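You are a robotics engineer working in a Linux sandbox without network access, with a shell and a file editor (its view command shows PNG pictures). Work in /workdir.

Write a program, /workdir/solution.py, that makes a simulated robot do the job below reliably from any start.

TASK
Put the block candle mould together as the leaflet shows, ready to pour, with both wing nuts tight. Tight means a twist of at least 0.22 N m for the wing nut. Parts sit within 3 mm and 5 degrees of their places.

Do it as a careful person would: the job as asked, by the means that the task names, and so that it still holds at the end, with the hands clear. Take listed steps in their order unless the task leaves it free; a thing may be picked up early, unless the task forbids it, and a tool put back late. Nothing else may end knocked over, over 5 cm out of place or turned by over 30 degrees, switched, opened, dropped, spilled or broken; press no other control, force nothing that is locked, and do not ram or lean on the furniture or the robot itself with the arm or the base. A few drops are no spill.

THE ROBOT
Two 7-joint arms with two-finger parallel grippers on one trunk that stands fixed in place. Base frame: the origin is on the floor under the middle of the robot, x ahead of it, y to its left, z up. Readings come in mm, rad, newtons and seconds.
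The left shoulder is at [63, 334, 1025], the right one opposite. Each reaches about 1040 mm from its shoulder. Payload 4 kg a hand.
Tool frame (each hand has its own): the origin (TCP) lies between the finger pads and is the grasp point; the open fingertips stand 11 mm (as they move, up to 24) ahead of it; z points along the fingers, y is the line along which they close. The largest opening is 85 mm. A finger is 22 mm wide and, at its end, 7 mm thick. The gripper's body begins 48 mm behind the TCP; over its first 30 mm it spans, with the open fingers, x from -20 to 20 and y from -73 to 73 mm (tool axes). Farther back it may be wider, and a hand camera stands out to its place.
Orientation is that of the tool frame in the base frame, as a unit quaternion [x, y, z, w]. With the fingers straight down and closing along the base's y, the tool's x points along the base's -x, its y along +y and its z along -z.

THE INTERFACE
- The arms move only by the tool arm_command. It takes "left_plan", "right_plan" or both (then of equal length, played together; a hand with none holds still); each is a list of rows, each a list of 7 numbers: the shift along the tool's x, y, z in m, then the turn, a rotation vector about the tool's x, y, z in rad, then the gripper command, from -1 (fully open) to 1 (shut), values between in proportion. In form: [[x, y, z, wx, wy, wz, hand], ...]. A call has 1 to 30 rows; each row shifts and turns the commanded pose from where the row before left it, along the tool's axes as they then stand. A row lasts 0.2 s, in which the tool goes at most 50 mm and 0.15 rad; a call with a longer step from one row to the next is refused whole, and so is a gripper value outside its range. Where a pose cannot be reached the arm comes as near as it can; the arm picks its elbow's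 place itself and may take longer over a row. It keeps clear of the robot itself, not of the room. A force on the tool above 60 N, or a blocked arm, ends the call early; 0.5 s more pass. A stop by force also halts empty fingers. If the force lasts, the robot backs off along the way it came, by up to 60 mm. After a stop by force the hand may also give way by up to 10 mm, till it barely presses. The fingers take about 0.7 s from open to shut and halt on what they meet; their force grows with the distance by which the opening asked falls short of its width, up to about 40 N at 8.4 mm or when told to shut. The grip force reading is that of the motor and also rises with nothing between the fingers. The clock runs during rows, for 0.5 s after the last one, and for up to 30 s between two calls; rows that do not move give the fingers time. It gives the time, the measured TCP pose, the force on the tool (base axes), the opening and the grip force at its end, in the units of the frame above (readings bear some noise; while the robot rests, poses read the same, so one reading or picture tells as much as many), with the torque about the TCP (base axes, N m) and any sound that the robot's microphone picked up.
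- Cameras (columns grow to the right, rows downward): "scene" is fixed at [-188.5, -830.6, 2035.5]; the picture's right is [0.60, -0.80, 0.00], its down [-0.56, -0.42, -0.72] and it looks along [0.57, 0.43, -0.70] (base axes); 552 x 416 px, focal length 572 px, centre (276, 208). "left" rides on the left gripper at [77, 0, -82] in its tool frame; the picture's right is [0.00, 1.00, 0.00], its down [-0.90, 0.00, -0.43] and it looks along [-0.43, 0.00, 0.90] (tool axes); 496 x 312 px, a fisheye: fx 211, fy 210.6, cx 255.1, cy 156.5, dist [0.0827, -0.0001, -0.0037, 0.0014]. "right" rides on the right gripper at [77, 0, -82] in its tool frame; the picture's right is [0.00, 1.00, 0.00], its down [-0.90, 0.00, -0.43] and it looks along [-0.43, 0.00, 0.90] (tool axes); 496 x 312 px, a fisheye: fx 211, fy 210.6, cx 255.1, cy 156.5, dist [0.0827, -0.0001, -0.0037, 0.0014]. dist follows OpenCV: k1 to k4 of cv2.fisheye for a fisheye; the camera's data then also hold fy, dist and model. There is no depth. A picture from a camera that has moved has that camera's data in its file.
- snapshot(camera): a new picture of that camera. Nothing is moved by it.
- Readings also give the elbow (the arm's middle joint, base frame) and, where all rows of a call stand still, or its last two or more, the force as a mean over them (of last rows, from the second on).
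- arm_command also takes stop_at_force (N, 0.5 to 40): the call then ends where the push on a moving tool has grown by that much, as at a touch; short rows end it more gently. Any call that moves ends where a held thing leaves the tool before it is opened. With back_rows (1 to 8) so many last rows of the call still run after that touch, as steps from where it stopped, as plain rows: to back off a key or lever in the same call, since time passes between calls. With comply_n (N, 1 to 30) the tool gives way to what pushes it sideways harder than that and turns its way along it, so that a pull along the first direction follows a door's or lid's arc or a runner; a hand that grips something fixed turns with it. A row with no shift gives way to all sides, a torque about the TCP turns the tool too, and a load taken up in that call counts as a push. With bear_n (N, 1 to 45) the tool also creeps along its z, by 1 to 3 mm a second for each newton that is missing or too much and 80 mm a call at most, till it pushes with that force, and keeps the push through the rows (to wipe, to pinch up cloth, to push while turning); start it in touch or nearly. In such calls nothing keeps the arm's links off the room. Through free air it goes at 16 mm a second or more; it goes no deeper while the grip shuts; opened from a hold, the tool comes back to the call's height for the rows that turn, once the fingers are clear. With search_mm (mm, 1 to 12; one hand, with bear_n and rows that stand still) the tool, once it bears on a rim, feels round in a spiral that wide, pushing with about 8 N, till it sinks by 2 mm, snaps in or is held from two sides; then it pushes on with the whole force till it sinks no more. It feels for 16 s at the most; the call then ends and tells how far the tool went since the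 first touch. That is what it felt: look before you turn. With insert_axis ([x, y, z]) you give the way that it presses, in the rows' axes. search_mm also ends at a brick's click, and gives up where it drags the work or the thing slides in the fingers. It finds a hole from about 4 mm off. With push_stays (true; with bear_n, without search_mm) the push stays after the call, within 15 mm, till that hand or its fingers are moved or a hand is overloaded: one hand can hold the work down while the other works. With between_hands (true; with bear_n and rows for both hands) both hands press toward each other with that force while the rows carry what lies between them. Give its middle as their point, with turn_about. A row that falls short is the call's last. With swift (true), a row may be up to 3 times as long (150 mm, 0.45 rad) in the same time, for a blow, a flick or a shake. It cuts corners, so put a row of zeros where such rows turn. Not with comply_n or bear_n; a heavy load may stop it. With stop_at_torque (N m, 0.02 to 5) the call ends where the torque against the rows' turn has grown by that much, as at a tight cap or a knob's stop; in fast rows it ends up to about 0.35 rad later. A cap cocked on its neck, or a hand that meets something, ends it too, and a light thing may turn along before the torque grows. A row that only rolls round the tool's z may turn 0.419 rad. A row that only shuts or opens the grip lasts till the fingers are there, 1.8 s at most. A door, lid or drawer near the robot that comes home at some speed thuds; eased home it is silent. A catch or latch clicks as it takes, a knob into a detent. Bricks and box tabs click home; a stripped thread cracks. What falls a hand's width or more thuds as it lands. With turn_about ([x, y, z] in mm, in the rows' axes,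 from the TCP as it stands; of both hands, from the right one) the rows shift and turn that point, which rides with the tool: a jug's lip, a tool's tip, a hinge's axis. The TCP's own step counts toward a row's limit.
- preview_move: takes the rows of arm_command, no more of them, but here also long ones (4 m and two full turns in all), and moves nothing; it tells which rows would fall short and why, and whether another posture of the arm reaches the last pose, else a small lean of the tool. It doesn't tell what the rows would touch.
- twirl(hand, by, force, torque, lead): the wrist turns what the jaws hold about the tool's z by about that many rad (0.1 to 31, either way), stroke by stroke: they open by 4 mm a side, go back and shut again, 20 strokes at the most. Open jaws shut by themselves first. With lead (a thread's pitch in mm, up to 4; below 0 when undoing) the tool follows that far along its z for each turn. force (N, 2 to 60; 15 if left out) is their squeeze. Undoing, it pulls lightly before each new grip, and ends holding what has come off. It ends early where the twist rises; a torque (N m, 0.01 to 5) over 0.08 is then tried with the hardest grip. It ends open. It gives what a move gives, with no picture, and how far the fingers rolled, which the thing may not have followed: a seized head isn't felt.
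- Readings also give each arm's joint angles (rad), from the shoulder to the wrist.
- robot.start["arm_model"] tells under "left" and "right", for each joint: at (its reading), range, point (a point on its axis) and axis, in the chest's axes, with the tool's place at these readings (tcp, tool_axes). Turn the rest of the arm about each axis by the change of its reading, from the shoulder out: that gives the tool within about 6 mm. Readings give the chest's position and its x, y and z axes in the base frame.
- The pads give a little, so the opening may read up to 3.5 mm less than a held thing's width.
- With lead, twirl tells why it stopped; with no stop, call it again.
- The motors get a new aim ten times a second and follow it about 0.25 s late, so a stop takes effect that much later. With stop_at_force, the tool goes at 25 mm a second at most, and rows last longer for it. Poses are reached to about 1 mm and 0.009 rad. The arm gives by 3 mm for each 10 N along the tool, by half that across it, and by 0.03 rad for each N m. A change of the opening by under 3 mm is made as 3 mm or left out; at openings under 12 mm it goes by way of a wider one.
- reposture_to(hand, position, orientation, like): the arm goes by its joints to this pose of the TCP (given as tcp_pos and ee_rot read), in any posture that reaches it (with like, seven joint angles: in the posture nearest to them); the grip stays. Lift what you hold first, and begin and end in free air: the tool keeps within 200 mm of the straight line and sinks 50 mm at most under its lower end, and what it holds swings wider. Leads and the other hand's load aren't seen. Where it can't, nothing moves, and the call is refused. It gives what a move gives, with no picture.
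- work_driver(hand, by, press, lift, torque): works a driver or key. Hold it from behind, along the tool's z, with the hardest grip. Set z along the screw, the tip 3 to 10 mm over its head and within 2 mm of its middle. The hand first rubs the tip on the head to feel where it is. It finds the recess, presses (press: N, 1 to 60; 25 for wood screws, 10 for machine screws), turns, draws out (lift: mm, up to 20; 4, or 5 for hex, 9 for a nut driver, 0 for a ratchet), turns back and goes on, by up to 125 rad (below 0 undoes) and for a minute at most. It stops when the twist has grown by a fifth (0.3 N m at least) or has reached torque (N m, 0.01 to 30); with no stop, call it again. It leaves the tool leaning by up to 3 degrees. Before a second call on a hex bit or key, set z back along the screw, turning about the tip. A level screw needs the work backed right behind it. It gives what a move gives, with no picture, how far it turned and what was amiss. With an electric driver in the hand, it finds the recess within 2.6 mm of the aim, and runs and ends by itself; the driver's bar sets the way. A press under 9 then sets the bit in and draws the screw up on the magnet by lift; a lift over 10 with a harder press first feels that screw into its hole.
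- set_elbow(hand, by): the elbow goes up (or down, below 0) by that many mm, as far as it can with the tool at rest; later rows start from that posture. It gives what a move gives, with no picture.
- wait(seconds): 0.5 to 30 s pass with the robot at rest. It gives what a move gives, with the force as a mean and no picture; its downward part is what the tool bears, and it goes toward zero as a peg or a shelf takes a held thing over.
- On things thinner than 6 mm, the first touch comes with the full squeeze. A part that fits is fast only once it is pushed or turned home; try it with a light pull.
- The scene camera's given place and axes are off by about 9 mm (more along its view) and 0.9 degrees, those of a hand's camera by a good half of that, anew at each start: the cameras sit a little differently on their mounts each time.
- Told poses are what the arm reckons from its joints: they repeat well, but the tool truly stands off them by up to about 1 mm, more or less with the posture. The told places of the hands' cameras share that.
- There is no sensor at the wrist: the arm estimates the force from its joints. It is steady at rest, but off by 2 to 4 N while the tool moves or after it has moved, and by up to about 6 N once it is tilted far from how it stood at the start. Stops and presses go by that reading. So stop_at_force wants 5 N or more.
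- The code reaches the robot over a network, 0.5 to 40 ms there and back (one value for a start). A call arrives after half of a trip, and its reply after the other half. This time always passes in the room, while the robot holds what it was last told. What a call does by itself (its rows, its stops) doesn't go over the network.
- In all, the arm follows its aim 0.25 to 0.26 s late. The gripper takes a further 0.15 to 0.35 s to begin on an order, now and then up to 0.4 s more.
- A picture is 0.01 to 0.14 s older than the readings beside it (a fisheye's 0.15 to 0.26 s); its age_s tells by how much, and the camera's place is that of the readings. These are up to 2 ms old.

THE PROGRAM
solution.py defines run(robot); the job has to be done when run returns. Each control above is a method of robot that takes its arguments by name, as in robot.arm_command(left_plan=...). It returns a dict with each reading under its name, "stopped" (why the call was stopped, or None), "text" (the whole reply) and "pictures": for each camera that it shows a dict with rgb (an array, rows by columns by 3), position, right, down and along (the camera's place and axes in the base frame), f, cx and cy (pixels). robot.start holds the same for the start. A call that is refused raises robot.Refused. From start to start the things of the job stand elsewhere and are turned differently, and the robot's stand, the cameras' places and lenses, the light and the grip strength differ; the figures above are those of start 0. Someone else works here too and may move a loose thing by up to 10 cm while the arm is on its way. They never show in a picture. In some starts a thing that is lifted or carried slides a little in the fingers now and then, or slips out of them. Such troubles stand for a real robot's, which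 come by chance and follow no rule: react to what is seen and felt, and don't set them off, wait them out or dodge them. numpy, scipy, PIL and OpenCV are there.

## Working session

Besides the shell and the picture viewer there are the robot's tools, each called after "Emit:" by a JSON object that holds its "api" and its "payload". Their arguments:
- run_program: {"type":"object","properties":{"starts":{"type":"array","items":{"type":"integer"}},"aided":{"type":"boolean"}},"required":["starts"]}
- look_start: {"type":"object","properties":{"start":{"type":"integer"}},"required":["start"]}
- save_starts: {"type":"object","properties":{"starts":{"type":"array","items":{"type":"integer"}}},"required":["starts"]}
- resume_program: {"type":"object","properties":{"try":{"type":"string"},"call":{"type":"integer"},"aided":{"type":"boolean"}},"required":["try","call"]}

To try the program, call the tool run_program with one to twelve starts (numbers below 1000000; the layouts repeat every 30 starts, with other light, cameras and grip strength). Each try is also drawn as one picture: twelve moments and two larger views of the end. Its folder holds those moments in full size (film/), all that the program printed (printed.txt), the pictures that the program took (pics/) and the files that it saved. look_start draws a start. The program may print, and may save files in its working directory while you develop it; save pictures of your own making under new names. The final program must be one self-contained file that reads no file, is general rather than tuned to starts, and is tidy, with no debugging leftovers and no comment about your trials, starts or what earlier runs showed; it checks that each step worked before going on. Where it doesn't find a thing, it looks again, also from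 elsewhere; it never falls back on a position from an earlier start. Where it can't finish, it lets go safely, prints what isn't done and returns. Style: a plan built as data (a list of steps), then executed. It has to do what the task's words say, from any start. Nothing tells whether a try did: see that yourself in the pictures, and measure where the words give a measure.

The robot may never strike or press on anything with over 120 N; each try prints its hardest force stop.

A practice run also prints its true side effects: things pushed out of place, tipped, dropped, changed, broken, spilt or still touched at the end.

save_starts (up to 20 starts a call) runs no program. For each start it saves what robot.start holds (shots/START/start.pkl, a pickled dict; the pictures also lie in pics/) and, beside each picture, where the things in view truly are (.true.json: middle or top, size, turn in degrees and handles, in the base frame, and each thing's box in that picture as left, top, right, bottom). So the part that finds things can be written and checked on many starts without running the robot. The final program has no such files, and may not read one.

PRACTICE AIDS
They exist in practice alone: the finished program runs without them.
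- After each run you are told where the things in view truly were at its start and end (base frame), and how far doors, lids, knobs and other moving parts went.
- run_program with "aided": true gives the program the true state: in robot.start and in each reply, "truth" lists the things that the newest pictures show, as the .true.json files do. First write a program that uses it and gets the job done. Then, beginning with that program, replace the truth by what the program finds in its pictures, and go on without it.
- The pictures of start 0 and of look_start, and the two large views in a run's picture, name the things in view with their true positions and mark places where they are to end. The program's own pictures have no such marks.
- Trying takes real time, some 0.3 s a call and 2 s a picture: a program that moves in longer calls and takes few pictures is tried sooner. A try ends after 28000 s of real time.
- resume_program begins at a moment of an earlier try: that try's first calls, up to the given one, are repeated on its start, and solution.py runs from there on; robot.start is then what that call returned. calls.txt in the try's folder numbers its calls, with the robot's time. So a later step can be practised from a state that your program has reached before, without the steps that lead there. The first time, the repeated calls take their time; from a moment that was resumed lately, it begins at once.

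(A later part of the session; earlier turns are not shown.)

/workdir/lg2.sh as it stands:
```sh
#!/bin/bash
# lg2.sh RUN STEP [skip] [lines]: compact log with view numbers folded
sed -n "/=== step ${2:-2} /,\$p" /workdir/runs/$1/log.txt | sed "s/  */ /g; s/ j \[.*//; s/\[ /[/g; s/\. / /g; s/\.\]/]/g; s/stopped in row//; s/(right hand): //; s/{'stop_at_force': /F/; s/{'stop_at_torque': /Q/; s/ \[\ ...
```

Emit:
{"api": "run_program", "payload": {"starts": [0,1,2,3,9,12,14,18,25,29], "aided": true}}

```text
start 0: the program ran to its end; ended at 385 s after 252 calls; force stops 0; side effects: none; picture: runs/031_start0/film.png
truly, at the start (base frame, mm): mould base middle [622.0, -209.0, 967.0], turned -99.0 degrees; mould seal middle [661.0, -49.0, 906.0], turned -66.0 degrees; mould half middle [655.0, 78.0, 945.0], turned -83.0 degrees; mould half middle [556.0, 165.0, 945.0], turned 103.0 degrees; wide clamp band middle [552.0, -61.0, 907.0], turned -83.0 degrees; narrow clamp band middle [647.0, 155.0, 907.0], turned -57.0 degrees; mould bridge middle [614.0, -484.0, 921.0], turned -102.0 degrees; wick pin middle [761.0, -466.0, 968.0], turned -102.0 degrees; filling funnel middle [742.0, -553.0, 963.0], turned -102.0 degrees; wing nut middle [687.0, -454.0, 918.0], turned -110.0 degrees; wing nut middle [668.0, -542.0, 918.0], turned -94.0 degrees; leaflet middle [824.0, 53.0, 1033.0], turned -93.0 degrees
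truly, at the end (base frame, mm): mould base middle [622.0, -209.0, 967.0], turned -99.0 degrees; mould seal middle [623.0, -208.0, 922.0], turned -99.0 degrees; mould half middle [620.0, -222.0, 965.0], turned -99.0 degrees; mould half middle [625.0, -194.0, 965.0], turned 82.0 degrees; wide clamp band middle [552.0, -61.0, 907.0], turned -83.0 degrees; narrow clamp band middle [647.0, 155.0, 907.0], turned -57.0 degrees; mould bridge middle [614.0, -484.0, 921.0], turned -102.0 degrees; wick pin middle [761.0, -466.0, 968.0], turned -102.0 degrees; filling funnel middle [742.0, -553.0, 963.0], turned -102.0 degrees; wing nut middle [687.0, -454.0, 918.0], turned -110.0 degrees; wing nut middle [668.0, -542.0, 918.0], turned -94.0 degrees; fittings rack middle [683.0, -499.0, 922.0], turned -102.0 degrees
truly, parts that move: top black chest drawer slides from 0 (shut) to 353 (open) mm: 0 at the start, 0 to 0 on the way, 0 at the end; second black chest drawer slides from 0 (shut) to 353 (open) mm: 0 at the start, 0 to 0 on the way, 0 at the end
The mould is ready to pour.

start 1: the program ran to its end; ended at 543 s after 322 calls; force stops 0; side effects: none; picture: runs/031_start1/film.png
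truly, at the start (base frame, mm): mould base middle [612.0, -222.0, 967.0], turned -79.0 degrees; mould seal middle [637.0, -79.0, 906.0], turned -93.0 degrees; mould half middle [665.0, 23.0, 945.0], turned -100.0 degrees; mould half middle [672.0, 144.0, 945.0], turned 91.0 degrees; wide clamp band middle [536.0, -67.0, 907.0], turned -98.0 degrees; narrow clamp band middle [573.0, 58.0, 907.0], turned -89.0 degrees; mould bridge middle [582.0, -466.0, 921.0], turned -111.0 degrees; wick pin middle [730.0, -470.0, 968.0], turned -111.0 degrees; filling funnel middle [698.0, -554.0, 963.0], turned -111.0 degrees; wing nut middle [659.0, -447.0, 918.0], turned -119.0 degrees; wing nut middle [627.0, -532.0, 918.0], turned -103.0 degrees; leaflet middle [820.0, 89.0, 1033.0], turned -87.0 degrees; fittings rack middle [647.0, -491.0, 922.0], turned -111.0 degrees
truly, at the end (base frame, mm): mould base middle [612.0, -222.0, 967.0], turned -79.0 degrees; mould seal middle [612.0, -222.0, 922.0], turned -79.0 degrees; mould half middle [614.0, -236.0, 965.0], turned -79.0 degrees; mould half middle [609.0, -208.0, 965.0], turned 101.0 degrees; wide clamp band middle [536.0, -67.0, 907.0], turned -98.0 degrees; narrow clamp band middle [573.0, 58.0, 907.0], turned -89.0 degrees; mould bridge middle [582.0, -466.0, 921.0], turned -111.0 degrees; wick pin middle [730.0, -470.0, 968.0], turned -111.0 degrees; filling funnel middle [698.0, -554.0, 963.0], turned -111.0 degrees; wing nut middle [659.0, -447.0, 918.0], turned -119.0 degrees; wing nut middle [627.0, -532.0, 918.0], turned -103.0 degrees; fittings rack middle [647.0, -491.0, 922.0], turned -111.0 degrees
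truly, parts that move: top black chest drawer slides from 0 (shut) to 353 (open) mm: 0 at the start, 0 to 0 on the way, 0 at the end; second black chest drawer slides from 0 (shut) to 353 (open) mm: 0 at the start, 0 to 0 on the way, 0 at the end
The mould is ready to pour.

start 2: the program ran to its end; ended at 414 s after 276 calls; force stops 0; side effects: none; picture: runs/031_start2/film.png
truly, at the start (base frame, mm): mould base middle [696.0, -237.0, 967.0], turned -80.0 degrees; mould seal middle [555.0, -159.0, 906.0], turned -88.0 degrees; mould half middle [650.0, 65.0, 945.0], turned -110.0 degrees; mould half middle [649.0, 165.0, 945.0], turned 74.0 degrees; wide clamp band middle [565.0, -32.0, 907.0], turned -89.0 degrees; narrow clamp band middle [563.0, 122.0, 907.0], turned -65.0 degrees; mould bridge middle [542.0, -478.0, 921.0], turned -92.0 degrees; wick pin middle [683.0, -434.0, 968.0], turned -92.0 degrees; filling funnel middle [680.0, -524.0, 963.0], turned -92.0 degrees; wing nut middle [608.0, -436.0, 918.0], turned -100.0 degrees; wing nut middle [605.0, -526.0, 918.0], turned -84.0 degrees; fittings rack middle [612.0, -481.0, 922.0], turned -92.0 degrees
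truly, at the end (base frame, mm): mould base middle [696.0, -237.0, 967.0], turned -80.0 degrees; mould seal middle [696.0, -237.0, 922.0], turned 100.0 degrees; mould half middle [698.0, -251.0, 965.0], turned -80.0 degrees; mould half middle [693.0, -223.0, 965.0], turned 101.0 degrees; wide clamp band middle [565.0, -32.0, 907.0], turned -89.0 degrees; narrow clamp band middle [563.0, 122.0, 907.0], turned -65.0 degrees; mould bridge middle [542.0, -478.0, 921.0], turned -92.0 degrees; wick pin middle [683.0, -434.0, 968.0], turned -92.0 degrees; filling funnel middle [680.0, -524.0, 963.0], turned -92.0 degrees; wing nut middle [608.0, -436.0, 918.0], turned -100.0 degrees; wing nut middle [605.0, -526.0, 918.0], turned -84.0 degrees; fittings rack middle [612.0, -481.0, 922.0], turned -92.0 degrees
truly, parts that move: top black chest drawer slides from 0 (shut) to 353 (open) mm: 0 at the start, 0 to 0 on the way, 0 at the end; second black chest drawer slides from 0 (shut) to 353 (open) mm: 0 at the start, 0 to 0 on the way, 0 at the end
The mould is ready to pour.

start 3: the program ran to its end; ended at 1811 s after 1067 calls; force stops 0; side effects: none; picture: runs/031_start3/film.png
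truly, at the start (base frame, mm): mould base middle [646.0, -240.0, 967.0], turned -89.0 degrees; mould seal middle [678.0, -69.0, 906.0], turned -97.0 degrees; mould half middle [656.0, 66.0, 945.0], turned -61.0 degrees; mould half middle [662.0, 150.0, 945.0], turned 115.0 degrees; wide clamp band middle [561.0, -98.0, 907.0], turned -123.0 degrees; narrow clamp band middle [569.0, 11.0, 907.0], turned -63.0 degrees; mould bridge middle [598.0, -482.0, 921.0], turned -103.0 degrees; wick pin middle [745.0, -466.0, 968.0], turned -103.0 degrees; filling funnel middle [725.0, -553.0, 963.0], turned -103.0 degrees; wing nut middle [671.0, -453.0, 918.0], turned -111.0 degrees; wing nut middle [651.0, -541.0, 918.0], turned -95.0 degrees
truly, at the end (base frame, mm): mould base middle [646.0, -240.0, 967.0], turned -89.0 degrees; mould seal middle [646.0, -241.0, 923.0], turned -89.0 degrees; mould half middle [646.0, -229.0, 947.0], turned -89.0 degrees; mould half middle [652.0, 131.0, 945.0], turned 104.0 degrees; wide clamp band middle [561.0, -98.0, 907.0], turned -123.0 degrees; narrow clamp band middle [569.0, 11.0, 907.0], turned -63.0 degrees; mould bridge middle [598.0, -482.0, 921.0], turned -103.0 degrees; wick pin middle [745.0, -466.0, 968.0], turned -103.0 degrees; filling funnel middle [725.0, -553.0, 963.0], turned -103.0 degrees; wing nut middle [671.0, -453.0, 918.0], turned -111.0 degrees; wing nut middle [651.0, -541.0, 918.0], turned -95.0 degrees; fittings rack middle [666.0, -498.0, 922.0], turned -103.0 degrees
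truly, parts that move: top black chest drawer slides from 0 (shut) to 353 (open) mm: 0 at the start, 0 to 0 on the way, 0 at the end; second black chest drawer slides from 0 (shut) to 353 (open) mm: 0 at the start, 0 to 0 on the way, 0 at the end
FAILED 3 the half can't be found
FAILED 4 the half can't be brought to its place
The mould is ready to pour.

start 9: the program ran to its end; ended at 564 s after 338 calls; force stops 0; side effects: none; picture: runs/031_start9/film.png
truly, at the start (base frame, mm): mould base middle [644.0, -229.0, 967.0], turned -89.0 degrees; mould seal middle [658.0, -45.0, 906.0], turned -78.0 degrees; mould half middle [665.0, 67.0, 945.0], turned -92.0 degrees; mould half middle [584.0, 155.0, 945.0], turned 79.0 degrees; wide clamp band middle [559.0, -61.0, 907.0], turned -116.0 degrees; narrow clamp band middle [539.0, 45.0, 907.0], turned -94.0 degrees; mould bridge middle [587.0, -489.0, 921.0], turned -95.0 degrees; wick pin middle [730.0, -451.0, 968.0], turned -95.0 degrees; filling funnel middle [723.0, -540.0, 963.0], turned -95.0 degrees; wing nut middle [656.0, -449.0, 918.0], turned -103.0 degrees; wing nut middle [648.0, -539.0, 918.0], turned -87.0 degrees; fittings rack middle [657.0, -494.0, 922.0], turned -95.0 degrees
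truly, at the end (base frame, mm): mould base middle [644.0, -229.0, 967.0], turned -89.0 degrees; mould seal middle [644.0, -229.0, 922.0], turned -90.0 degrees; mould half middle [644.0, -244.0, 965.0], turned -89.0 degrees; mould half middle [644.0, -215.0, 965.0], turned 91.0 degrees; wide clamp band middle [559.0, -61.0, 907.0], turned -116.0 degrees; narrow clamp band middle [539.0, 45.0, 907.0], turned -94.0 degrees; mould bridge middle [587.0, -489.0, 921.0], turned -95.0 degrees; wick pin middle [730.0, -451.0, 968.0], turned -95.0 degrees; filling funnel middle [723.0, -540.0, 963.0], turned -95.0 degrees; wing nut middle [656.0, -449.0, 918.0], turned -103.0 degrees; wing nut middle [648.0, -539.0, 918.0], turned -87.0 degrees; fittings rack middle [657.0, -494.0, 922.0], turned -95.0 degrees
truly, parts that move: top black chest drawer slides from 0 (shut) to 353 (open) mm: 0 at the start, 0 to 0 on the way, 0 at the end; second black chest drawer slides from 0 (shut) to 353 (open) mm: 0 at the start, 0 to 0 on the way, 0 at the end
The mould is ready to pour.

start 12: the program ran to its end; ended at 689 s after 400 calls; force stops 0; side effects: none; picture: runs/031_start12/film.png
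truly, at the start (base frame, mm): mould base middle [626.0, -197.0, 967.0], turned -91.0 degrees; mould seal middle [622.0, -34.0, 906.0], turned -93.0 degrees; mould half middle [661.0, 80.0, 945.0], turned -80.0 degrees; mould half middle [655.0, 169.0, 945.0], turned 87.0 degrees; wide clamp band middle [550.0, -54.0, 907.0], turned -90.0 degrees; narrow clamp band middle [590.0, 116.0, 907.0], turned -91.0 degrees; mould bridge middle [602.0, -442.0, 921.0], turned -92.0 degrees; wick pin middle [744.0, -398.0, 968.0], turned -92.0 degrees; filling funnel middle [740.0, -488.0, 963.0], turned -92.0 degrees; wing nut middle [669.0, -400.0, 918.0], turned -100.0 degrees; wing nut middle [665.0, -490.0, 918.0], turned -84.0 degrees; leaflet middle [804.0, 73.0, 1033.0], turned -89.0 degrees
truly, at the end (base frame, mm): mould base middle [626.0, -197.0, 967.0], turned -91.0 degrees; mould seal middle [626.0, -197.0, 922.0], turned -91.0 degrees; mould half middle [626.0, -211.0, 965.0], turned -91.0 degrees; mould half middle [626.0, -182.0, 965.0], turned 89.0 degrees; wide clamp band middle [550.0, -54.0, 907.0], turned -90.0 degrees; narrow clamp band middle [590.0, 116.0, 907.0], turned -91.0 degrees; mould bridge middle [602.0, -442.0, 921.0], turned -92.0 degrees; wick pin middle [744.0, -398.0, 968.0], turned -92.0 degrees; filling funnel middle [740.0, -488.0, 963.0], turned -92.0 degrees; wing nut middle [669.0, -400.0, 918.0], turned -100.0 degrees; wing nut middle [665.0, -490.0, 918.0], turned -84.0 degrees; fittings rack middle [672.0, -445.0, 922.0], turned -92.0 degrees
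truly, parts that move: top black chest drawer slides from 0 (shut) to 353 (open) mm: 0 at the start, 0 to 0 on the way, 0 at the end; second black chest drawer slides from 0 (shut) to 353 (open) mm: 0 at the start, 0 to 0 on the way, 0 at the end
The mould is ready to pour.

start 14: the program ran to its end; ended at 579 s after 369 calls; force stops 0; side effects: none; picture: runs/031_start14/film.png
truly, at the start (base frame, mm): mould base middle [623.0, -217.0, 967.0], turned -76.0 degrees; mould seal middle [639.0, -21.0, 906.0], turned -97.0 degrees; mould half middle [640.0, 59.0, 945.0], turned -95.0 degrees; mould half middle [674.0, 127.0, 945.0], turned 94.0 degrees; wide clamp band middle [547.0, -26.0, 907.0], turned -103.0 degrees; narrow clamp band middle [549.0, 78.0, 907.0], turned -106.0 degrees; mould bridge middle [581.0, -459.0, 921.0], turned -88.0 degrees; wick pin middle [719.0, -405.0, 968.0], turned -88.0 degrees; filling funnel middle [722.0, -495.0, 963.0], turned -88.0 degrees; wing nut middle [644.0, -412.0, 918.0], turned -96.0 degrees; wing nut middle [647.0, -502.0, 918.0], turned -80.0 degrees
truly, at the end (base frame, mm): mould base middle [623.0, -217.0, 967.0], turned -76.0 degrees; mould seal middle [623.0, -216.0, 922.0], turned 104.0 degrees; mould half middle [625.0, -195.0, 976.0], turned -79.0 degrees; mould half middle [674.0, 127.0, 945.0], turned 94.0 degrees; wide clamp band middle [547.0, -26.0, 907.0], turned -103.0 degrees; narrow clamp band middle [549.0, 78.0, 907.0], turned -106.0 degrees; mould bridge middle [581.0, -459.0, 921.0], turned -88.0 degrees; wick pin middle [719.0, -405.0, 968.0], turned -88.0 degrees; filling funnel middle [722.0, -495.0, 963.0], turned -88.0 degrees; wing nut middle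 [644.0, -412.0, 918.0], turned -96.0 degrees; wing nut middle [647.0, -502.0, 918.0], turned -80.0 degrees; fittings rack middle [651.0, -457.0, 922.0], turned -88.0 degrees
truly, parts that move: top black chest drawer slides from 0 (shut) to 353 (open) mm: 0 at the start, 0 to 0 on the way, 0 at the end; second black chest drawer slides from 0 (shut) to 353 (open) mm: 0 at the start, 0 to 0 on the way, 0 at the end
FAILED 3 the half can't be found
FAILED 4 the half can't be found
The mould is ready to pour.

start 18: the program ran to its end; ended at 718 s after 458 calls; force stops 0; side effects: none; picture: runs/031_start18/film.png
truly, at the start (base frame, mm): mould base middle [653.0, -236.0, 967.0], turned -71.0 degrees; mould seal middle [658.0, -20.0, 906.0], turned -94.0 degrees; mould half middle [651.0, 46.0, 945.0], turned -92.0 degrees; mould half middle [679.0, 144.0, 945.0], turned 74.0 degrees; wide clamp band middle [564.0, -12.0, 907.0], turned -78.0 degrees; narrow clamp band middle [548.0, 118.0, 907.0], turned -71.0 degrees; mould bridge middle [589.0, -475.0, 921.0], turned -107.0 degrees; wick pin middle [736.0, -467.0, 968.0], turned -107.0 degrees; filling funnel middle [711.0, -553.0, 963.0], turned -107.0 degrees; wing nut middle [664.0, -450.0, 918.0], turned -115.0 degrees; wing nut middle [638.0, -537.0, 918.0], turned -99.0 degrees; fittings rack middle [656.0, -495.0, 922.0], turned -107.0 degrees; leaflet middle [824.0, 90.0, 1033.0], turned -90.0 degrees
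truly, at the end (base frame, mm): mould base middle [653.0, -236.0, 967.0], turned -71.0 degrees; mould seal middle [654.0, -237.0, 922.0], turned -70.0 degrees; mould half middle [708.0, -11.0, 942.0], turned -90.0 degrees; mould half middle [661.0, -259.0, 962.0], turned 110.0 degrees; wide clamp band middle [564.0, -12.0, 907.0], turned -78.0 degrees; narrow clamp band middle [548.0, 118.0, 907.0], turned -71.0 degrees; mould bridge middle [589.0, -475.0, 921.0], turned -107.0 degrees; wick pin middle [736.0, -467.0, 968.0], turned -107.0 degrees; filling funnel middle [711.0, -553.0, 963.0], turned -107.0 degrees; wing nut middle [664.0, -450.0, 918.0], turned -115.0 degrees; wing nut middle [638.0, -537.0, 918.0], turned -99.0 degrees; fittings rack middle [656.0, -495.0, 922.0], turned -107.0 degrees
truly, parts that move: top black chest drawer slides from 0 (shut) to 353 (open) mm: 0 at the start, 0 to 0 on the way, 0 at the end; second black chest drawer slides from 0 (shut) to 353 (open) mm: 0 at the start, 0 to 0 on the way, 0 at the end
FAILED 3 the half can't be found
FAILED 4 the half can't be found
The mould is ready to pour.

start 25: the program ran to its end; ended at 576 s after 376 calls; force stops 0; side effects: none; picture: runs/031_start25/film.png
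truly, at the start (base frame, mm): mould base middle [629.0, -224.0, 967.0], turned -92.0 degrees; mould seal middle [649.0, -69.0, 906.0], turned -87.0 degrees; mould half middle [675.0, 45.0, 945.0], turned -72.0 degrees; mould half middle [656.0, 151.0, 945.0], turned 112.0 degrees; wide clamp band middle [561.0, -29.0, 907.0], turned -82.0 degrees; narrow clamp band middle [542.0, 58.0, 907.0], turned -108.0 degrees; mould bridge middle [564.0, -480.0, 921.0], turned -105.0 degrees; wick pin middle [712.0, -469.0, 968.0], turned -105.0 degrees; filling funnel middle [688.0, -556.0, 963.0], turned -105.0 degrees; wing nut middle [639.0, -454.0, 918.0], turned -113.0 degrees; wing nut middle [615.0, -541.0, 918.0], turned -97.0 degrees; fittings rack middle [632.0, -498.0, 922.0], turned -105.0 degrees
truly, at the end (base frame, mm): mould base middle [629.0, -224.0, 967.0], turned -92.0 degrees; mould seal middle [629.0, -224.0, 922.0], turned -92.0 degrees; mould half middle [630.0, -193.0, 965.0], turned -94.0 degrees; mould half middle [656.0, 151.0, 945.0], turned 112.0 degrees; wide clamp band middle [561.0, -29.0, 907.0], turned -82.0 degrees; narrow clamp band middle [542.0, 58.0, 907.0], turned -108.0 degrees; mould bridge middle [564.0, -480.0, 921.0], turned -105.0 degrees; wick pin middle [712.0, -469.0, 968.0], turned -105.0 degrees; filling funnel middle [688.0, -556.0, 963.0], turned -105.0 degrees; wing nut middle [639.0, -454.0, 918.0], turned -113.0 degrees; wing nut middle [615.0, -541.0, 918.0], turned -97.0 degrees; fittings rack middle [632.0, -498.0, 922.0], turned -105.0 degrees
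truly, parts that move: top black chest drawer slides from 0 (shut) to 353 (open) mm: 0 at the start, 0 to 0 on the way, 0 at the end; second black chest drawer slides from 0 (shut) to 353 (open) mm: 0 at the start, 0 to 0 on the way, 0 at the end
FAILED 3 the half can't be found
FAILED 4 the half can't be found
The mould is ready to pour.

start 29: the program ran to its end; ended at 546 s after 370 calls; force stops 0; side effects: none; picture: runs/031_start29/film.png
truly, at the start (base frame, mm): mould base middle [634.0, -221.0, 967.0], turned -107.0 degrees; mould seal middle [657.0, -30.0, 906.0], turned -109.0 degrees; mould half middle [632.0, 63.0, 945.0], turned -100.0 degrees; mould half middle [673.0, 157.0, 945.0], turned 117.0 degrees; wide clamp band middle [565.0, -31.0, 907.0], turned -85.0 degrees; narrow clamp band middle [542.0, 88.0, 907.0], turned -76.0 degrees; mould bridge middle [623.0, -493.0, 921.0], turned -70.0 degrees; wick pin middle [738.0, -399.0, 968.0], turned -70.0 degrees; filling funnel middle [768.0, -483.0, 963.0], turned -70.0 degrees; wing nut middle [669.0, -429.0, 918.0], turned -78.0 degrees; wing nut middle [699.0, -513.0, 918.0], turned -62.0 degrees; leaflet middle [824.0, 90.0, 1033.0], turned -90.0 degrees; fittings rack middle [689.0, -469.0, 922.0], turned -70.0 degrees
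truly, at the end (base frame, mm): mould base middle [634.0, -221.0, 967.0], turned -107.0 degrees; mould seal middle [634.0, -222.0, 922.0], turned -107.0 degrees; mould half middle [638.0, -211.0, 947.0], turned -107.0 degrees; mould half middle [673.0, 156.0, 945.0], turned 116.0 degrees; wide clamp band middle [565.0, -31.0, 907.0], turned -85.0 degrees; narrow clamp band middle [542.0, 88.0, 907.0], turned -76.0 degrees; mould bridge middle [623.0, -493.0, 921.0], turned -70.0 degrees; wick pin middle [738.0, -399.0, 968.0], turned -70.0 degrees; filling funnel middle [768.0, -483.0, 963.0], turned -70.0 degrees; wing nut middle [669.0, -429.0, 918.0], turned -78.0 degrees; wing nut middle [699.0, -513.0, 918.0], turned -62.0 degrees; fittings rack middle [689.0, -469.0, 922.0], turned -70.0 degrees
truly, parts that move: top black chest drawer slides from 0 (shut) to 353 (open) mm: 0 at the start, 0 to 0 on the way, 0 at the end; second black chest drawer slides from 0 (shut) to 353 (open) mm: 0 at the start, 0 to 0 on the way, 0 at the end
FAILED 3 the half can't be found
FAILED 4 the half can't be brought to its place
The mould is ready to pour.
```

```bash
cd /workdir; for s in 0 1 2 9 12 3 14 18 25 29; do echo "--- $s"; grep -h 'INJECT\|SLIP\|search \|sunk\|make_room\|^ *gap\|!!' runs/031_start$s/log.txt | sed 's/  */ /g; s/\[call.*//; s/play {.*SLIP/SLIP/' | cut -c1-150 | head -14; done
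```

```text
--- 0
 gap 15.1 [ 0.12 -0.66 14.79 -0.3 -0.37 0.14] [ 621.71 -208.55 930.79 -98.6 0.47] m0.79 TRUE [ 622. -209. 930. -99.] tilt 0
 gap 2.0 [-0.45 -0.33 1.39 0.3 0.77 0.02] [ 622.38 -208.16 917.39 -98.72 0.83] m0.78 TRUE [ 622. -208. 916. -99.] tilt 0
 INJECT half moved [-40. -45. 131.]
 !! Slipped injected
 !! Slipped injected
 search half m0.77 [516. 121.] [516.3 120.9 944.8] tilt 0 [([655.0, 78.0, 945.0], 0), ([516.0, 121.0, 945.0], 0)]
 sunk 1.2
 gap 1.2 [ 0.33 -0.29 0.36 0.11 -0.72 0.6 ] [ 622.91 -208.09 920.36 81.77 0.73] m0.88 TRUE [ 622.77 -209.07 920. 81. ] tilt 0
 gap 1.5 [-0.01 0.01 0.91 0.21 -0.55 0.29] [ 622.31 -208.4 920.91 81.52 0.59] m0.87 TRUE [ 622.77 -209.07 920. 81. ] tilt 0
 sunk 0.7
 sunk 0.3
 gap 0.8 [-0.32 -0.66 0.25 -0.2 0.14 0.29] [ 621.68 -207.96 920.25 -98.56 0.25] m0.82 TRUE [ 622.23 -207.93 920. -99. ] tilt 0
 gap 1.4 [-0.31 -1.3 -0.02 -0.62 0.13 0.75] [ 621.12 -207.84 919.98 -98.07 0.63] m0.79 TRUE [ 622.23 -207.93 920. -99. ] tilt 0
--- 1
 gap 14.1 [ 0.04 -0.04 13.46 -0.8 0.62 0.01] [ 612.74 -223.28 929.46 -79.03 1.02] m0.62 TRUE [ 612. -222. 930. -79.] tilt 0
 gap 2.6 [-0.31 0.17 1.94 1.29 0.04 -0.14] [ 612.63 -223.2 917.94 -79.22 1.29] m0.78 TRUE [ 612. -222. 916. -79.] tilt 0
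 INJECT half moved [-47. -30. 131.]
 !! Slipped injected
 !! Slipped injected
 search half m0.69 [633. 73.] [631.8 75.6 916.2] tilt 92 [([630.0, 77.0, 914.0], 90), ([672.0, 144.0, 945.0], 0)]
 sunk 0.8
 gap 1.5 [ 0. 0.75 0.92 0.26 -0.4 0.36] [ 611.93 -223.66 920.92 101.25 0.48] m0.83 TRUE [ 611.72 -222.99 920. 101. ] tilt 0
 gap 2.0 [-0.04 0.69 1.39 0.17 -0.46 0.49] [ 611.86 -223.58 921.39 101.44 0.49] m0.85 TRUE [ 611.72 -222.99 920. 101. ] tilt 0
 >make_room 
 search half m0.72 [630. -4.] [625.2 -6.2 915.2] tilt 90 [([624.0, -5.0, 914.0], 90), ([609.0, -209.0, 965.0], 0)]
 >make_room 
 search half m0.80 [636. -95.] [636.3 -94.7 944.8] tilt 0 [([635.0, -93.0, 945.0], 0), ([609.0, -209.0, 965.0], 0)]
 sunk 1.8
--- 2
 search seal m0.69 [ 599. -107.] [ 598.9 -107.1 905.8] tilt 0 [([599.0, -108.0, 906.0], 0)]
 gap 14.8 [-0.4 -0.2 13.95 -0.72 0.96 -0.21] [ 696.25 -236.18 929.95 -80.01 1.2 ] m0.52 TRUE [ 696. -237. 930. 100.] tilt 0
 gap 1.8 [-0.5 0.02 1.26 0.47 0.5 -0.59] [ 696.17 -235.88 917.26 -80.42 0.68] m0.74 TRUE [ 696. -237. 916. 100.] tilt 0
 INJECT half moved [ -0. -1. 120.]
 !! Slipped injected
 !! Slipped injected
 search half m0.71 [651. 60.] [651. 61. 944.8] tilt 0 [([651.0, 61.0, 945.0], 0), ([649.0, 165.0, 945.0], 0)]
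 sunk 1.4
 gap 1.1 [ 0.59 -0.56 -0.06 -0.07 -0.24 -0.48] [ 695.63 -236.7 919.94 -80.21 0.25] m0.66 TRUE [ 695.53 -236.97 920. -80. ] tilt 0
 gap 1.3 [-0. -0.88 0.5 -0.29 0.2 -0.67] [ 695.19 -236.23 920.5 -80.38 0.35] m0.65 TRUE [ 695.53 -236.97 920. -80. ] tilt 0
 sunk 1.1
 gap 1.5 [-0.39 0.9 0.68 0.48 -0.08 0.29] [ 694.86 -237.06 920.68 100.62 0.49] m0.66 TRUE [ 695.72 -236.99 920. 101. ] tilt 0
 gap 1.1 [-0.36 0.25 0.37 -0.01 -0.24 0.49] [ 695.85 -236.65 920.37 100.73 0.24] m0.63 TRUE [ 695.72 -236.99 920. 101. ] tilt 0
--- 9
 gap 14.9 [ 0.29 -0.02 14.26 1.1 0.31 0.22] [ 644.33 -229.34 930.26 -89.39 1.14] m0.77 TRUE [ 644. -229. 930. -89.] tilt 1
 gap 1.4 [ 0.16 0.3 0.71 1.01 0.3 -0.06] [ 644.97 -229.56 916.71 -89.66 1.06] m0.77 TRUE [ 644. -229. 916. -90.] tilt 0
 INJECT half moved [ 0. -1. 108.]
 !! Slipped injected
 !! Slipped injected
 search half m0.79 [660. -55.] [657.9 -65.6 913.7] tilt 93 [([657.0, -65.0, 913.0], 94), ([584.0, 155.0, 945.0], 0)]
 sunk 1.1
 gap 1.3 [ 0.79 0.31 0.33 0.22 -0.64 0.6 ] [ 644.47 -228.92 920.33 90.92 0.68] m0.82 TRUE [ 644. -229.25 920. 90. ] tilt 0
 gap 1.2 [ 0.67 0.28 0.55 0.18 -0.55 0.3 ] [ 644.12 -229.23 920.55 90.62 0.58] m0.87 TRUE [ 644. -229.25 920. 90. ] tilt 0
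 >make_room 
 search half m0.76 [660. -0.] [654.5 -6.7 913.9] tilt 95 [([654.0, -6.0, 913.0], 94), ([644.0, -215.0, 965.0], 0)]
 >make_room 
 search half m0.82 [ 546. -150.] [ 546.8 -150. 944.8] tilt 0 [([546.0, -150.0, 945.0], 0), ([644.0, -215.0, 965.0], 0)]
 sunk 4.6
--- 12
 gap 15.0 [ 0.2 -0.85 14.62 0.09 0.63 0.09] [ 625.07 -197.17 930.62 -90.91 0.64] m0.68 TRUE [ 625. -197. 930. -91.] tilt 0
 gap 2.5 [-0.41 -0.31 1.75 0.28 0.97 0.01] [ 625.41 -196.92 917.75 -90.82 1.01] m0.78 TRUE [ 626. -197. 916. -91.] tilt 0
 INJECT half moved [ -13. -111. 154.]
 !! Slipped injected
 !! Slipped injected
 search half m0.61 [650. 37.] [647.5 39.9 914.3] tilt 88 [([647.0, 40.0, 914.0], 90), ([655.0, 169.0, 945.0], 0)]
 search half m0.65 [638. 21.] [647. 39.8 914.4] tilt 89 [([647.0, 40.0, 914.0], 90), ([655.0, 169.0, 945.0], 0)]
 sunk 0.6
 gap 2.0 [-0.13 0.53 1.2 0.3 -0.38 1.16] [ 625.08 -197.32 921.2 90.3 0.49] m0.76 TRUE [ 626. -197.25 920. 90. ] tilt 0
 gap 1.1 [-0.07 -0.31 0.52 -0.09 -0.26 1.38] [ 626.23 -197.12 920.52 90.44 0.27] m0.77 TRUE [ 626. -197.25 920. 90. ] tilt 0
 >make_room 
 !! Blocked the arm can't get where it has to go
 !! Blocked the arm can't get where it has to go
 !! Blocked the arm can't get where it has to go
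--- 3
 gap 15.9 [-0.17 -0.22 14.84 0.67 -1.38 -0.14] [ 645.87 -239.76 930.84 -89.68 1.53] m0.80 TRUE [ 645. -239. 929. -89.] tilt 1
 gap 2.8 [-0.43 0.06 2.09 1.3 0.11 0.41] [ 645.93 -239.72 918.09 -89.2 1.3 ] m0.85 TRUE [ 646. -239. 916. -89.] tilt 0
 INJECT half moved [ -3. -327. 155.]
 !! Slipped injected
 !! Slipped injected
 search half m0.36 [ 657. -197.] [ 654.2 -194.4 953.4] tilt 86 [([646.0, -222.0, 957.0], 56), ([662.0, 150.0, 945.0], 0)]
 search half m0.00 [ 773. -433.] [([646.0, -222.0, 957.0], 56), ([662.0, 150.0, 945.0], 0)]
 search half m0.35 [ 645. -217.] [ 650.8 -204. 946.5] tilt 163 [([646.0, -222.0, 957.0], 56), ([662.0, 150.0, 945.0], 0)]
 search half m0.41 [ 866. -552.] [ 859.9 -550.8 957.4] tilt 10 [([646.0, -222.0, 957.0], 56), ([662.0, 150.0, 945.0], 0)]
 search half m0.38 [ 830. -528.] [ 857.5 -550.6 952.4] tilt 167 [([646.0, -222.0, 957.0], 56), ([662.0, 150.0, 945.0], 0)]
 search half m0.43 [ 866. -612.] [ 847.7 -559.2 945. ] tilt 123 [([646.0, -222.0, 957.0], 56), ([662.0, 150.0, 945.0], 0)]
 search half m0.39 [ 866. -552.] [ 862.6 -555.8 958.5] tilt 141 [([646.0, -222.0, 957.0], 56), ([662.0, 150.0, 945.0], 0)]
 search half m0.39 [ 826. -536.] [ 854. -552.5 937.2] tilt 137 [([646.0, -222.0, 957.0], 56), ([662.0, 150.0, 945.0], 0)]
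 search half m0.39 [ 866. -600.] [ 863.2 -556. 958.5] tilt 142 [([646.0, -222.0, 957.0], 56), ([662.0, 150.0, 945.0], 0)]
--- 14
 gap 14.9 [-0.55 -0.38 14.23 -0.95 -0.38 -0.05] [ 623.35 -216.5 930.23 -76.2 1.02] m0.75 TRUE [ 623. -216. 930. 104.] tilt 0
 gap 3.1 [-0.59 0.29 1.96 1.9 -0.41 -0.25] [ 624.06 -215.86 917.96 -76.27 1.94] m0.83 TRUE [ 623. -216. 916. 104.] tilt 0
 INJECT half moved [ -21. -260. 155.]
 !! Slipped injected
 !! Slipped injected
 search half m0.37 [ 637. -191.] [ 643.8 -173. 953.5] tilt 125 [([625.0, -195.0, 976.0], 9), ([674.0, 127.0, 945.0], 0)]
 search half m0.36 [ 653. -183.] [ 626.7 -203.8 1015.8] tilt 15 [([625.0, -195.0, 976.0], 9), ([674.0, 127.0, 945.0], 0)]
 search half m0.00 [ 789. -371.] [([625.0, -195.0, 976.0], 9), ([674.0, 127.0, 945.0], 0)]
 search half m0.41 [ 866. -552.] [ 885. -546.5 922.3] tilt 71 [([625.0, -195.0, 976.0], 9), ([674.0, 127.0, 945.0], 0)]
 search half m0.44 [ 830. -528.] [ 861.3 -549.8 938.7] tilt 3 [([625.0, -195.0, 976.0], 9), ([674.0, 127.0, 945.0], 0)]
 search half m0.35 [ 638. -188.] [ 628.5 -211.4 1033.4] tilt 58 [([625.0, -195.0, 976.0], 9), ([674.0, 127.0, 945.0], 0)]
 search half m0.42 [ 866. -552.] [ 861. -549.6 948.2] tilt 167 [([625.0, -195.0, 976.0], 9), ([674.0, 127.0, 945.0], 0)]
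 search half m0.37 [ 866. -324.] [ 920.3 -315.4 1076.7] tilt 123 [([625.0, -195.0, 976.0], 9), ([674.0, 127.0, 945.0], 0)]
 search half m0.39 [ 818. -528.] [ 854. -552. 935.6] tilt 136 [([625.0, -195.0, 976.0], 9), ([674.0, 127.0, 945.0], 0)]
--- 18
 search seal m0.89 [635. -90.] [634.7 -89.1 905.8] tilt 0 [([634.0, -89.0, 906.0], 0)]
 gap 14.1 [-0.08 -0.71 13.22 -1.3 0.6 0.2 ] [ 652.62 -236.82 929.22 -70.46 1.43] m0.72 TRUE [ 653. -236. 930. -71.] tilt 0
 gap 2.4 [ 0.41 0.53 1.37 1.9 -0.21 -0.02] [ 654.22 -236.93 917.37 -70.56 1.91] m0.81 TRUE [ 654. -237. 916. -70.] tilt 0
 INJECT half moved [-48. -77. 156.]
 !! Slipped injected
 !! Slipped injected
 search half m0.53 [678. -10.] [705.6 -2.2 940.5] tilt 70 [([708.0, -11.0, 942.0], 60), ([679.0, 144.0, 945.0], 0)]
 search half m0.75 [654. -18.] [708.4 -9.1 942.9] tilt 60 [([708.0, -11.0, 942.0], 60), ([679.0, 144.0, 945.0], 0)]
 sunk 8.2
 SLIP half moved [ -23. -361. 43.]
 !! Slipped the part slipped out of the fingers
 !! Slipped the part slipped out of the fingers
 search half m0.00 [ 813. -344.] [([708.0, -11.0, 942.0], 60), ([661.0, -259.0, 962.0], 46)]
 search half m0.00 [ 477. -284.] [([708.0, -11.0, 942.0], 60), ([661.0, -259.0, 962.0], 46)]
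--- 25
 gap 14.1 [ 0.06 -0.49 13.98 -0.05 -0.15 -0.03] [ 628.92 -224.36 929.98 -92.6 0.16] m0.75 TRUE [ 628. -224. 930. -92.] tilt 0
 gap 2.0 [-0.07 -0.11 1.38 0.89 0.42 0.15] [ 629.42 -224.39 917.38 -92.41 0.99] m0.80 TRUE [ 629. -224. 916. -92.] tilt 0
 INJECT half moved [ -47. -254. 156.]
 !! Slipped injected
 !! Slipped injected
 search half m0.40 [ 622. -233.] [ 634. -195.8 965.4] tilt 45 [([630.0, -193.0, 965.0], 34), ([656.0, 151.0, 945.0], 0)]
 search half m0.00 [ 614. -205.] [([630.0, -193.0, 965.0], 34), ([656.0, 151.0, 945.0], 0)]
 search half m0.00 [ 454. -293.] [([630.0, -193.0, 965.0], 34), ([656.0, 151.0, 945.0], 0)]
 search half m0.35 [ 866. -552.] [ 865.1 -551.4 969.6] tilt 35 [([630.0, -193.0, 965.0], 34), ([656.0, 151.0, 945.0], 0)]
 search half m0.34 [ 826. -524.] [ 855.4 -551.5 940. ] tilt 8 [([630.0, -193.0, 965.0], 34), ([656.0, 151.0, 945.0], 0)]
 search half m0.00 [ 638. -180.] [([630.0, -193.0, 965.0], 34), ([656.0, 151.0, 945.0], 0)]
 search half m0.36 [ 866. -552.] [ 868. -546.6 963.6] tilt 28 [([630.0, -193.0, 965.0], 34), ([656.0, 151.0, 945.0], 0)]
 search half m0.35 [ 822. -528.] [ 856.9 -550.4 957.6] tilt 5 [([630.0, -193.0, 965.0], 34), ([656.0, 151.0, 945.0], 0)]
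 search half m0.00 [ 866. -316.] [([630.0, -193.0, 965.0], 34), ([656.0, 151.0, 945.0], 0)]
--- 29
 gap 13.3 [-0.09 0.82 12. 2.18 0.53 0.71] [ 635.59 -220.83 928. 73.67 2.24] m0.56 TRUE [ 634. -221. 930. -107.] tilt 1
 gap 1.2 [ 0.52 -0.49 -0.18 -1.57 -0.01 0.27] [ 636.87 -220.56 915.82 73.23 1.57] m0.62 TRUE [ 634. -221. 916. -107.] tilt 0
 INJECT half moved [ 1. -305. 155.]
 !! Slipped injected
 !! Slipped injected
 search half m0.00 [ 798. -368.] [([639.0, -204.0, 957.0], 55), ([673.0, 157.0, 945.0], 0)]
 search half m0.00 [ 790. -400.] [([639.0, -204.0, 957.0], 55), ([673.0, 157.0, 945.0], 0)]
 search half m0.00 [ 754. -376.] [([639.0, -204.0, 957.0], 55), ([673.0, 157.0, 945.0], 0)]
 search half m0.40 [ 866. -552.] [ 861.5 -550. 932.3] tilt 176 [([639.0, -204.0, 957.0], 55), ([673.0, 157.0, 945.0], 0)]
 search half m0.34 [ 826. -524.] [ 858.4 -550.6 956.3] tilt 169 [([639.0, -204.0, 957.0], 55), ([673.0, 157.0, 945.0], 0)]
 search half m0.39 [ 786. -488.] [ 841.1 -551.7 951.3] tilt 120 [([639.0, -204.0, 957.0], 55), ([673.0, 157.0, 945.0], 0)]
 search half m0.35 [ 866. -552.] [ 862.3 -549.7 948.7] tilt 166 [([639.0, -204.0, 957.0], 55), ([673.0, 157.0, 945.0], 0)]
 search half m0.00 [ 866. -312.] [([639.0, -204.0, 957.0], 55), ([673.0, 157.0, 945.0], 0)]
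 search half m0.39 [ 818. -528.] [ 853.6 -551.7 934.5] tilt 128 [([639.0, -204.0, 957.0], 55), ([673.0, 157.0, 945.0], 0)]
```

```bash
cd /workdir && grep -h 'SLIP' runs/0[23]*/log.txt | sed 's/.*SLIP/SLIP/; s/  */ /g' | sort | head -40; ./lg2.sh 031_start18 3 12 32; echo; ./lg2.sh 031_start12 4 1 40
```

```text
SLIP bridge moved [ 1. 0. 97.]
SLIP bridge moved [ 11. 217. 102.]
SLIP half moved [ -13. -292. 66.]
SLIP half moved [ -17. -260. 30.]
SLIP half moved [ -23. -361. 43.]
SLIP half moved [ 0. -1. 78.]
SLIP half moved [-1. -0. 51.]
SLIP half moved [-1. -0. 89.]
SLIP half moved [-1. 1. 58.]
SLIP nut moved [ -0. 1. 146.]
SLIP nut moved [ -1. 1. 129.]
SLIP nut moved [ 0. 0. 58.]
SLIP nut moved [-1. 0. 78.]
SLIP pin moved [-0. -0. 52.]
SLIP seal moved [ -0. -2. 100.]
SLIP seal moved [-5. -2. 70.]
 >locate half
 v29 v30 v31 v32 v33 v34 search half m0.53 [678 -10] [705.6 -2.2 940.5] tilt 70 [([708.0, -11.0, 942.0], 60), ([679.0, 144.0, 945.0], 0)]
 v35 v36 v37 search half m0.75 [654 -18] [708.4 -9.1 942.9] tilt 60 [([708.0, -11.0, 942.0], 60), ([679.0, 144.0, 945.0], 0)]
 at [670.59 -26.66 921.24 93.08 59.95] TRUE [708 3.25 899 -90 ] tilt 60
 >take half w2.8 at(21.6, 0) lean40 c9.9
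 v38 >locate half
 at [675.12 130.13 900 74.91 0 ] TRUE [675.07 130.3 900 74 ] tilt 0
 v39 = True [674.89 129.45 900 74.03 0 ] w 2.8 TRUE [675.07 130.3 900 74 ] tilt 0
 >aim half w2.8 at(21.6, 0) lean40 c9.9
 v40 load True [649.82 -228.6 1053.52 109.16 0.2 ] m0.81 inhand [21.05 9.35 105.84] TRUE [650.87 -233.39 1046 110 ] tilt 6
 v41 load True [649.16 -230.07 941.47 109.71 0.35] m0.85 inhand [21.02 9.23 105.85] TRUE [651.11 -234.3 933 111 ] tilt 7
 >lower half w2.8 at(21.6, 0) lean40 c9.9
 play F6} [633.9 -211.3 1041.7] yaw19 w 2.4  6 
 sunk 8.2
 play F6} [637.7 -220.6 1045.1] yaw20 w 2.4  5 
 >aim half w2.8 at(21.6, 0) lean40 c9.9
 v42 load True [651.59 -229.88 1056.4 109.58 0.07] m0.80 inhand [21.04 10.49 113.38] TRUE [652.87 -235.39 1056 110 ] tilt 7
 play F10} [634.7 -214.6 1056 ] yaw19 w 0.0  11 the held [] SLIP half moved [-23 -361 43]
 !! Slipped the part slipped out of the fingers
 !! Slipped the part slipped out of the fingers
 >let_go half 0
 >locate half
 v43 v44 v45 v46 v47 v48 search half m0.00 [813 -344] [([708.0, -11.0, 942.0], 60), ([661.0, -259.0, 962.0], 46)]
 v49 v50 v51 search half m0.00 [477 -284] [([708.0, -11.0, 942.0], 60), ([661.0, -259.0, 962.0], 46)]
 v52 v53 v54 search half m0.00 [477 -208] [([708.0, -11.0, 942.0], 60), ([661.0, -259.0, 962.0], 46)]
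 v55 v56 v57 v58 v59 v60 v61 v62 search half m0.41 [866 -552] [858.5 -551 956.5] tilt 6 [([708.0, -11.0, 942.0], 60), ([661.0, -259.0, 962.0], 46)]
 v63 v64 v65 search half m0.41 [822 -528] [856.1 -551.7 941.3] tilt 7 [([708.0, -11.0, 942.0], 60), ([661.0, -259.0, 962.0], 46)]
 v66 v67 v68 search half m0.40 [802 -520] [856 -552.8 931.6] tilt 134 [([708.0, -11.0, 942.0], 60), ([661.0, -259.0, 962.0], 46)]
 v69 v70 v71 v72 v73 v74 v75 v76 v77 v78 search half m0.42 [862 -552] [859.5 -552.8 944.7] tilt 0 [([708.0, -11.0, 942.0], 60), ([661.0, -259.0, 962.0], 46)]
 v79 v80 v81 search half m0.46 [822 -528] [859.7 -549.2 932.5] tilt 177 [([708.0, -11.0, 942.0], 60), ([661.0, -259.0, 962.0], 46)]
 v82 v83 v84 search half m0.47 [866 -312] [936.2 -311.3 1069.6] tilt 119 [([708.0, -11.0, 942.0], 60), ([661.0, -259.0, 962.0], 46)]
 !! Trouble the half can't be found

 === step 4 call 192 t289.8
 >put half
 v39 >locate half
 at [650.59 -4.53 899 -148.92 88.53] TRUE [632.8 38.76 900 5 ] tilt 90
 >make_room
 >take half w36 at(12, 0) lean109 c24.1
 v40 >locate half
 at [651.88 -5.16 899 -147.98 88.53] TRUE [632.8 38.76 900 5 ] tilt 90
 v41 = True [651.74 -4.96 899 -147.58 88.53] w 36.3 TRUE [632.8 38.76 900 5 ] tilt 90
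 >set_down
 >reposture
 !! Blocked the arm can't get where it has to go
 !! Blocked the arm can't get where it has to go
 !! Blocked the arm can't get where it has to go
 >let_go half 36.3
 >set_down
 >locate half
 v42 v43 v44 v45 v46 v47 search half m0.62 [649 37] [647.2 40.4 914.9] tilt 89 [([647.0, 41.0, 914.0], 90), ([626.0, -183.0, 965.0], 0)]
 v48 v49 v50 search half m0.63 [641 33] [647.1 40.7 914.6] tilt 90 [([647.0, 41.0, 914.0], 90), ([626.0, -183.0, 965.0], 0)]
 v51 v52 v53 search half m0.73 [629 101] [647.5 40.6 914.6] tilt 89 [([647.0, 41.0, 914.0], 90), ([626.0, -183.0, 965.0], 0)]
 at [652.9 -3.7 899.92 -161.85 89.38] TRUE [632.83 39.51 900 6 ] tilt 90
 v54 >locate half
 at [652.67 -3.61 899.92 -163 89.38] TRUE [632.83 39.51 900 6 ] tilt 90
 >make_room
 >take half w36 at(12, 0) lean109 c24.5
 v55 >locate half
 at [653.11 -4.29 899.92 -162.5 89.38] TRUE [632.83 39.51 900 6 ] tilt 90
 v56 = True [652.53 -4.86 899.92 -162.35 89.38] w 36.3 TRUE [632.83 39.51 900 6 ] tilt 90
 >set_down
 >reposture
 play F6} [534.1 31 934 ] yaw-0 w 36.3  22 the forc
 >locate half
 >reposture
 v57 v58 v59 v60 v61 v62 search half m0.65 [564 32] [560.9 31.3 916 ] tilt 89 [([561.0, 32.0, 914.0], 90), ([626.0, -183.0, 965.0], 0)]
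 at [605.27 32.08 900.71 -42.08 88.65] TRUE [561.25 17.75 900 91 ] tilt 90
 v63 >locate half
 at [605.87 31.82 900.71 -43.02 88.65] TRUE [561.25 17.75 900 91 ] tilt 90
 >make_room
 >take half w36 at(12, 0) lean29 c27.0
 v64 >locate half
```

```bash
cd /workdir && for s in 3 14 25 29; do grep -A9 INJECT runs/031_start$s/log.txt | grep -o 'view [0-9]*' | tr '\n' ' '; echo; done; python3 dev/sv.py 031_start3 $(grep -A9 INJECT runs/031_start3/log.txt | grep -o 'view [0-9]*' | cut -c6- | sed -n '4,5p') 031_start14 $(grep -A9 INJECT runs/031_start14/log.txt | grep -o 'view [0-9]*' | cut -c6- | sed -n '4,5p') 031_start25 $(grep -A9 INJECT runs/031_start25/log.txt | grep -o 'view [0-9]*' | cut -c6- | sed -n '4,5p') -raw -n 3
```

```text
view 22 view 23 view 24 view 25 view 26 
view 21 view 22 view 23 view 24 view 25 
view 22 view 23 view 24 view 25 view 26 
view 22 view 23 view 24 view 25 view 26 
```

View /workdir/view/a.png

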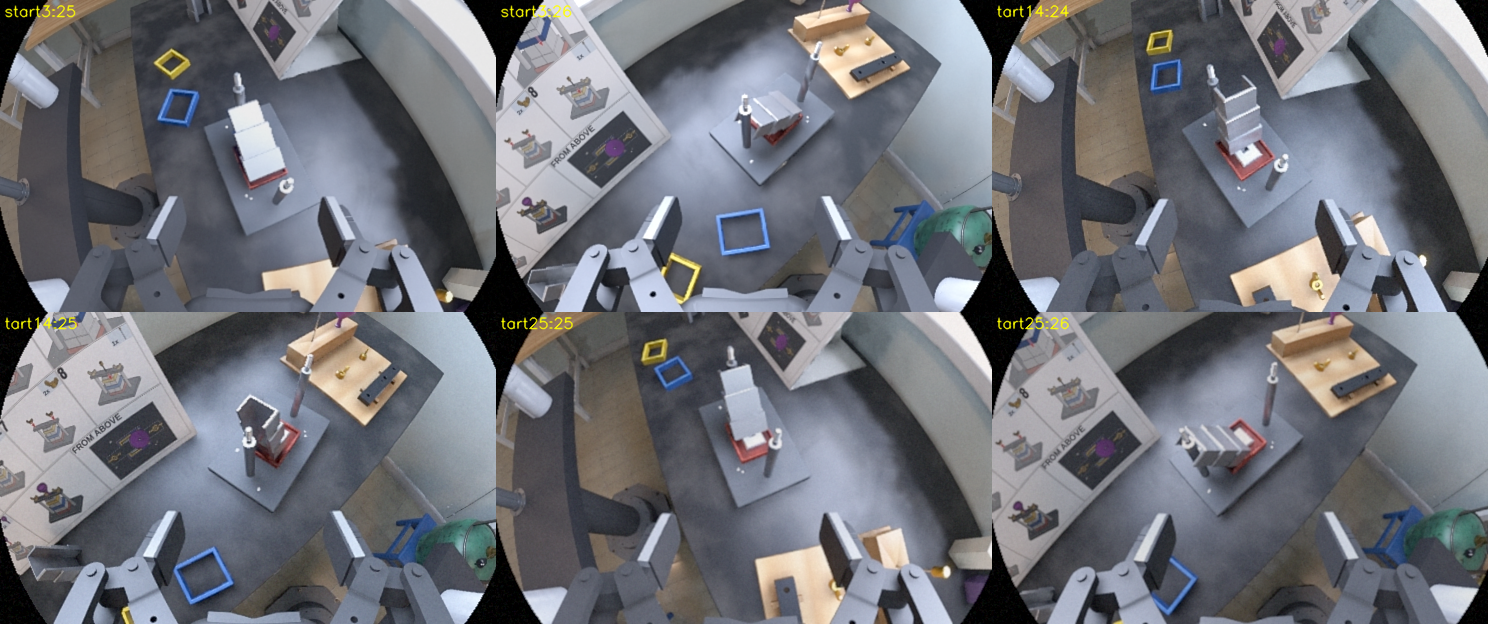

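```bash
cd /workdir && python3 dev/sv.py 031_start18 40 41 031_start2 $(grep -A1 '>aim half' runs/031_start2/log.txt | grep -o 'view [0-9]*' | cut -c6- | tr '\n' ' ') -p half -f 3 -s 166,150 -n 4 && cp view/a.png /tmp/b.png && python3 dev/sv.py 031_start18 40 41 031_start2 $(grep -A1 '>aim half' runs/031_start2/log.txt | grep -o 'view [0-9]*' | cut -c6- | tr '\n' ' ') -p half -f 3 -s 166,150 -n 4 -raw && python3 -c "
import cv2,numpy as np
cv2.imwrite('view/a.png',np.vstack([cv2.imread('view/a.png'),cv2.imread('/tmp/b.png')]))"
```

```text
(no output)
```

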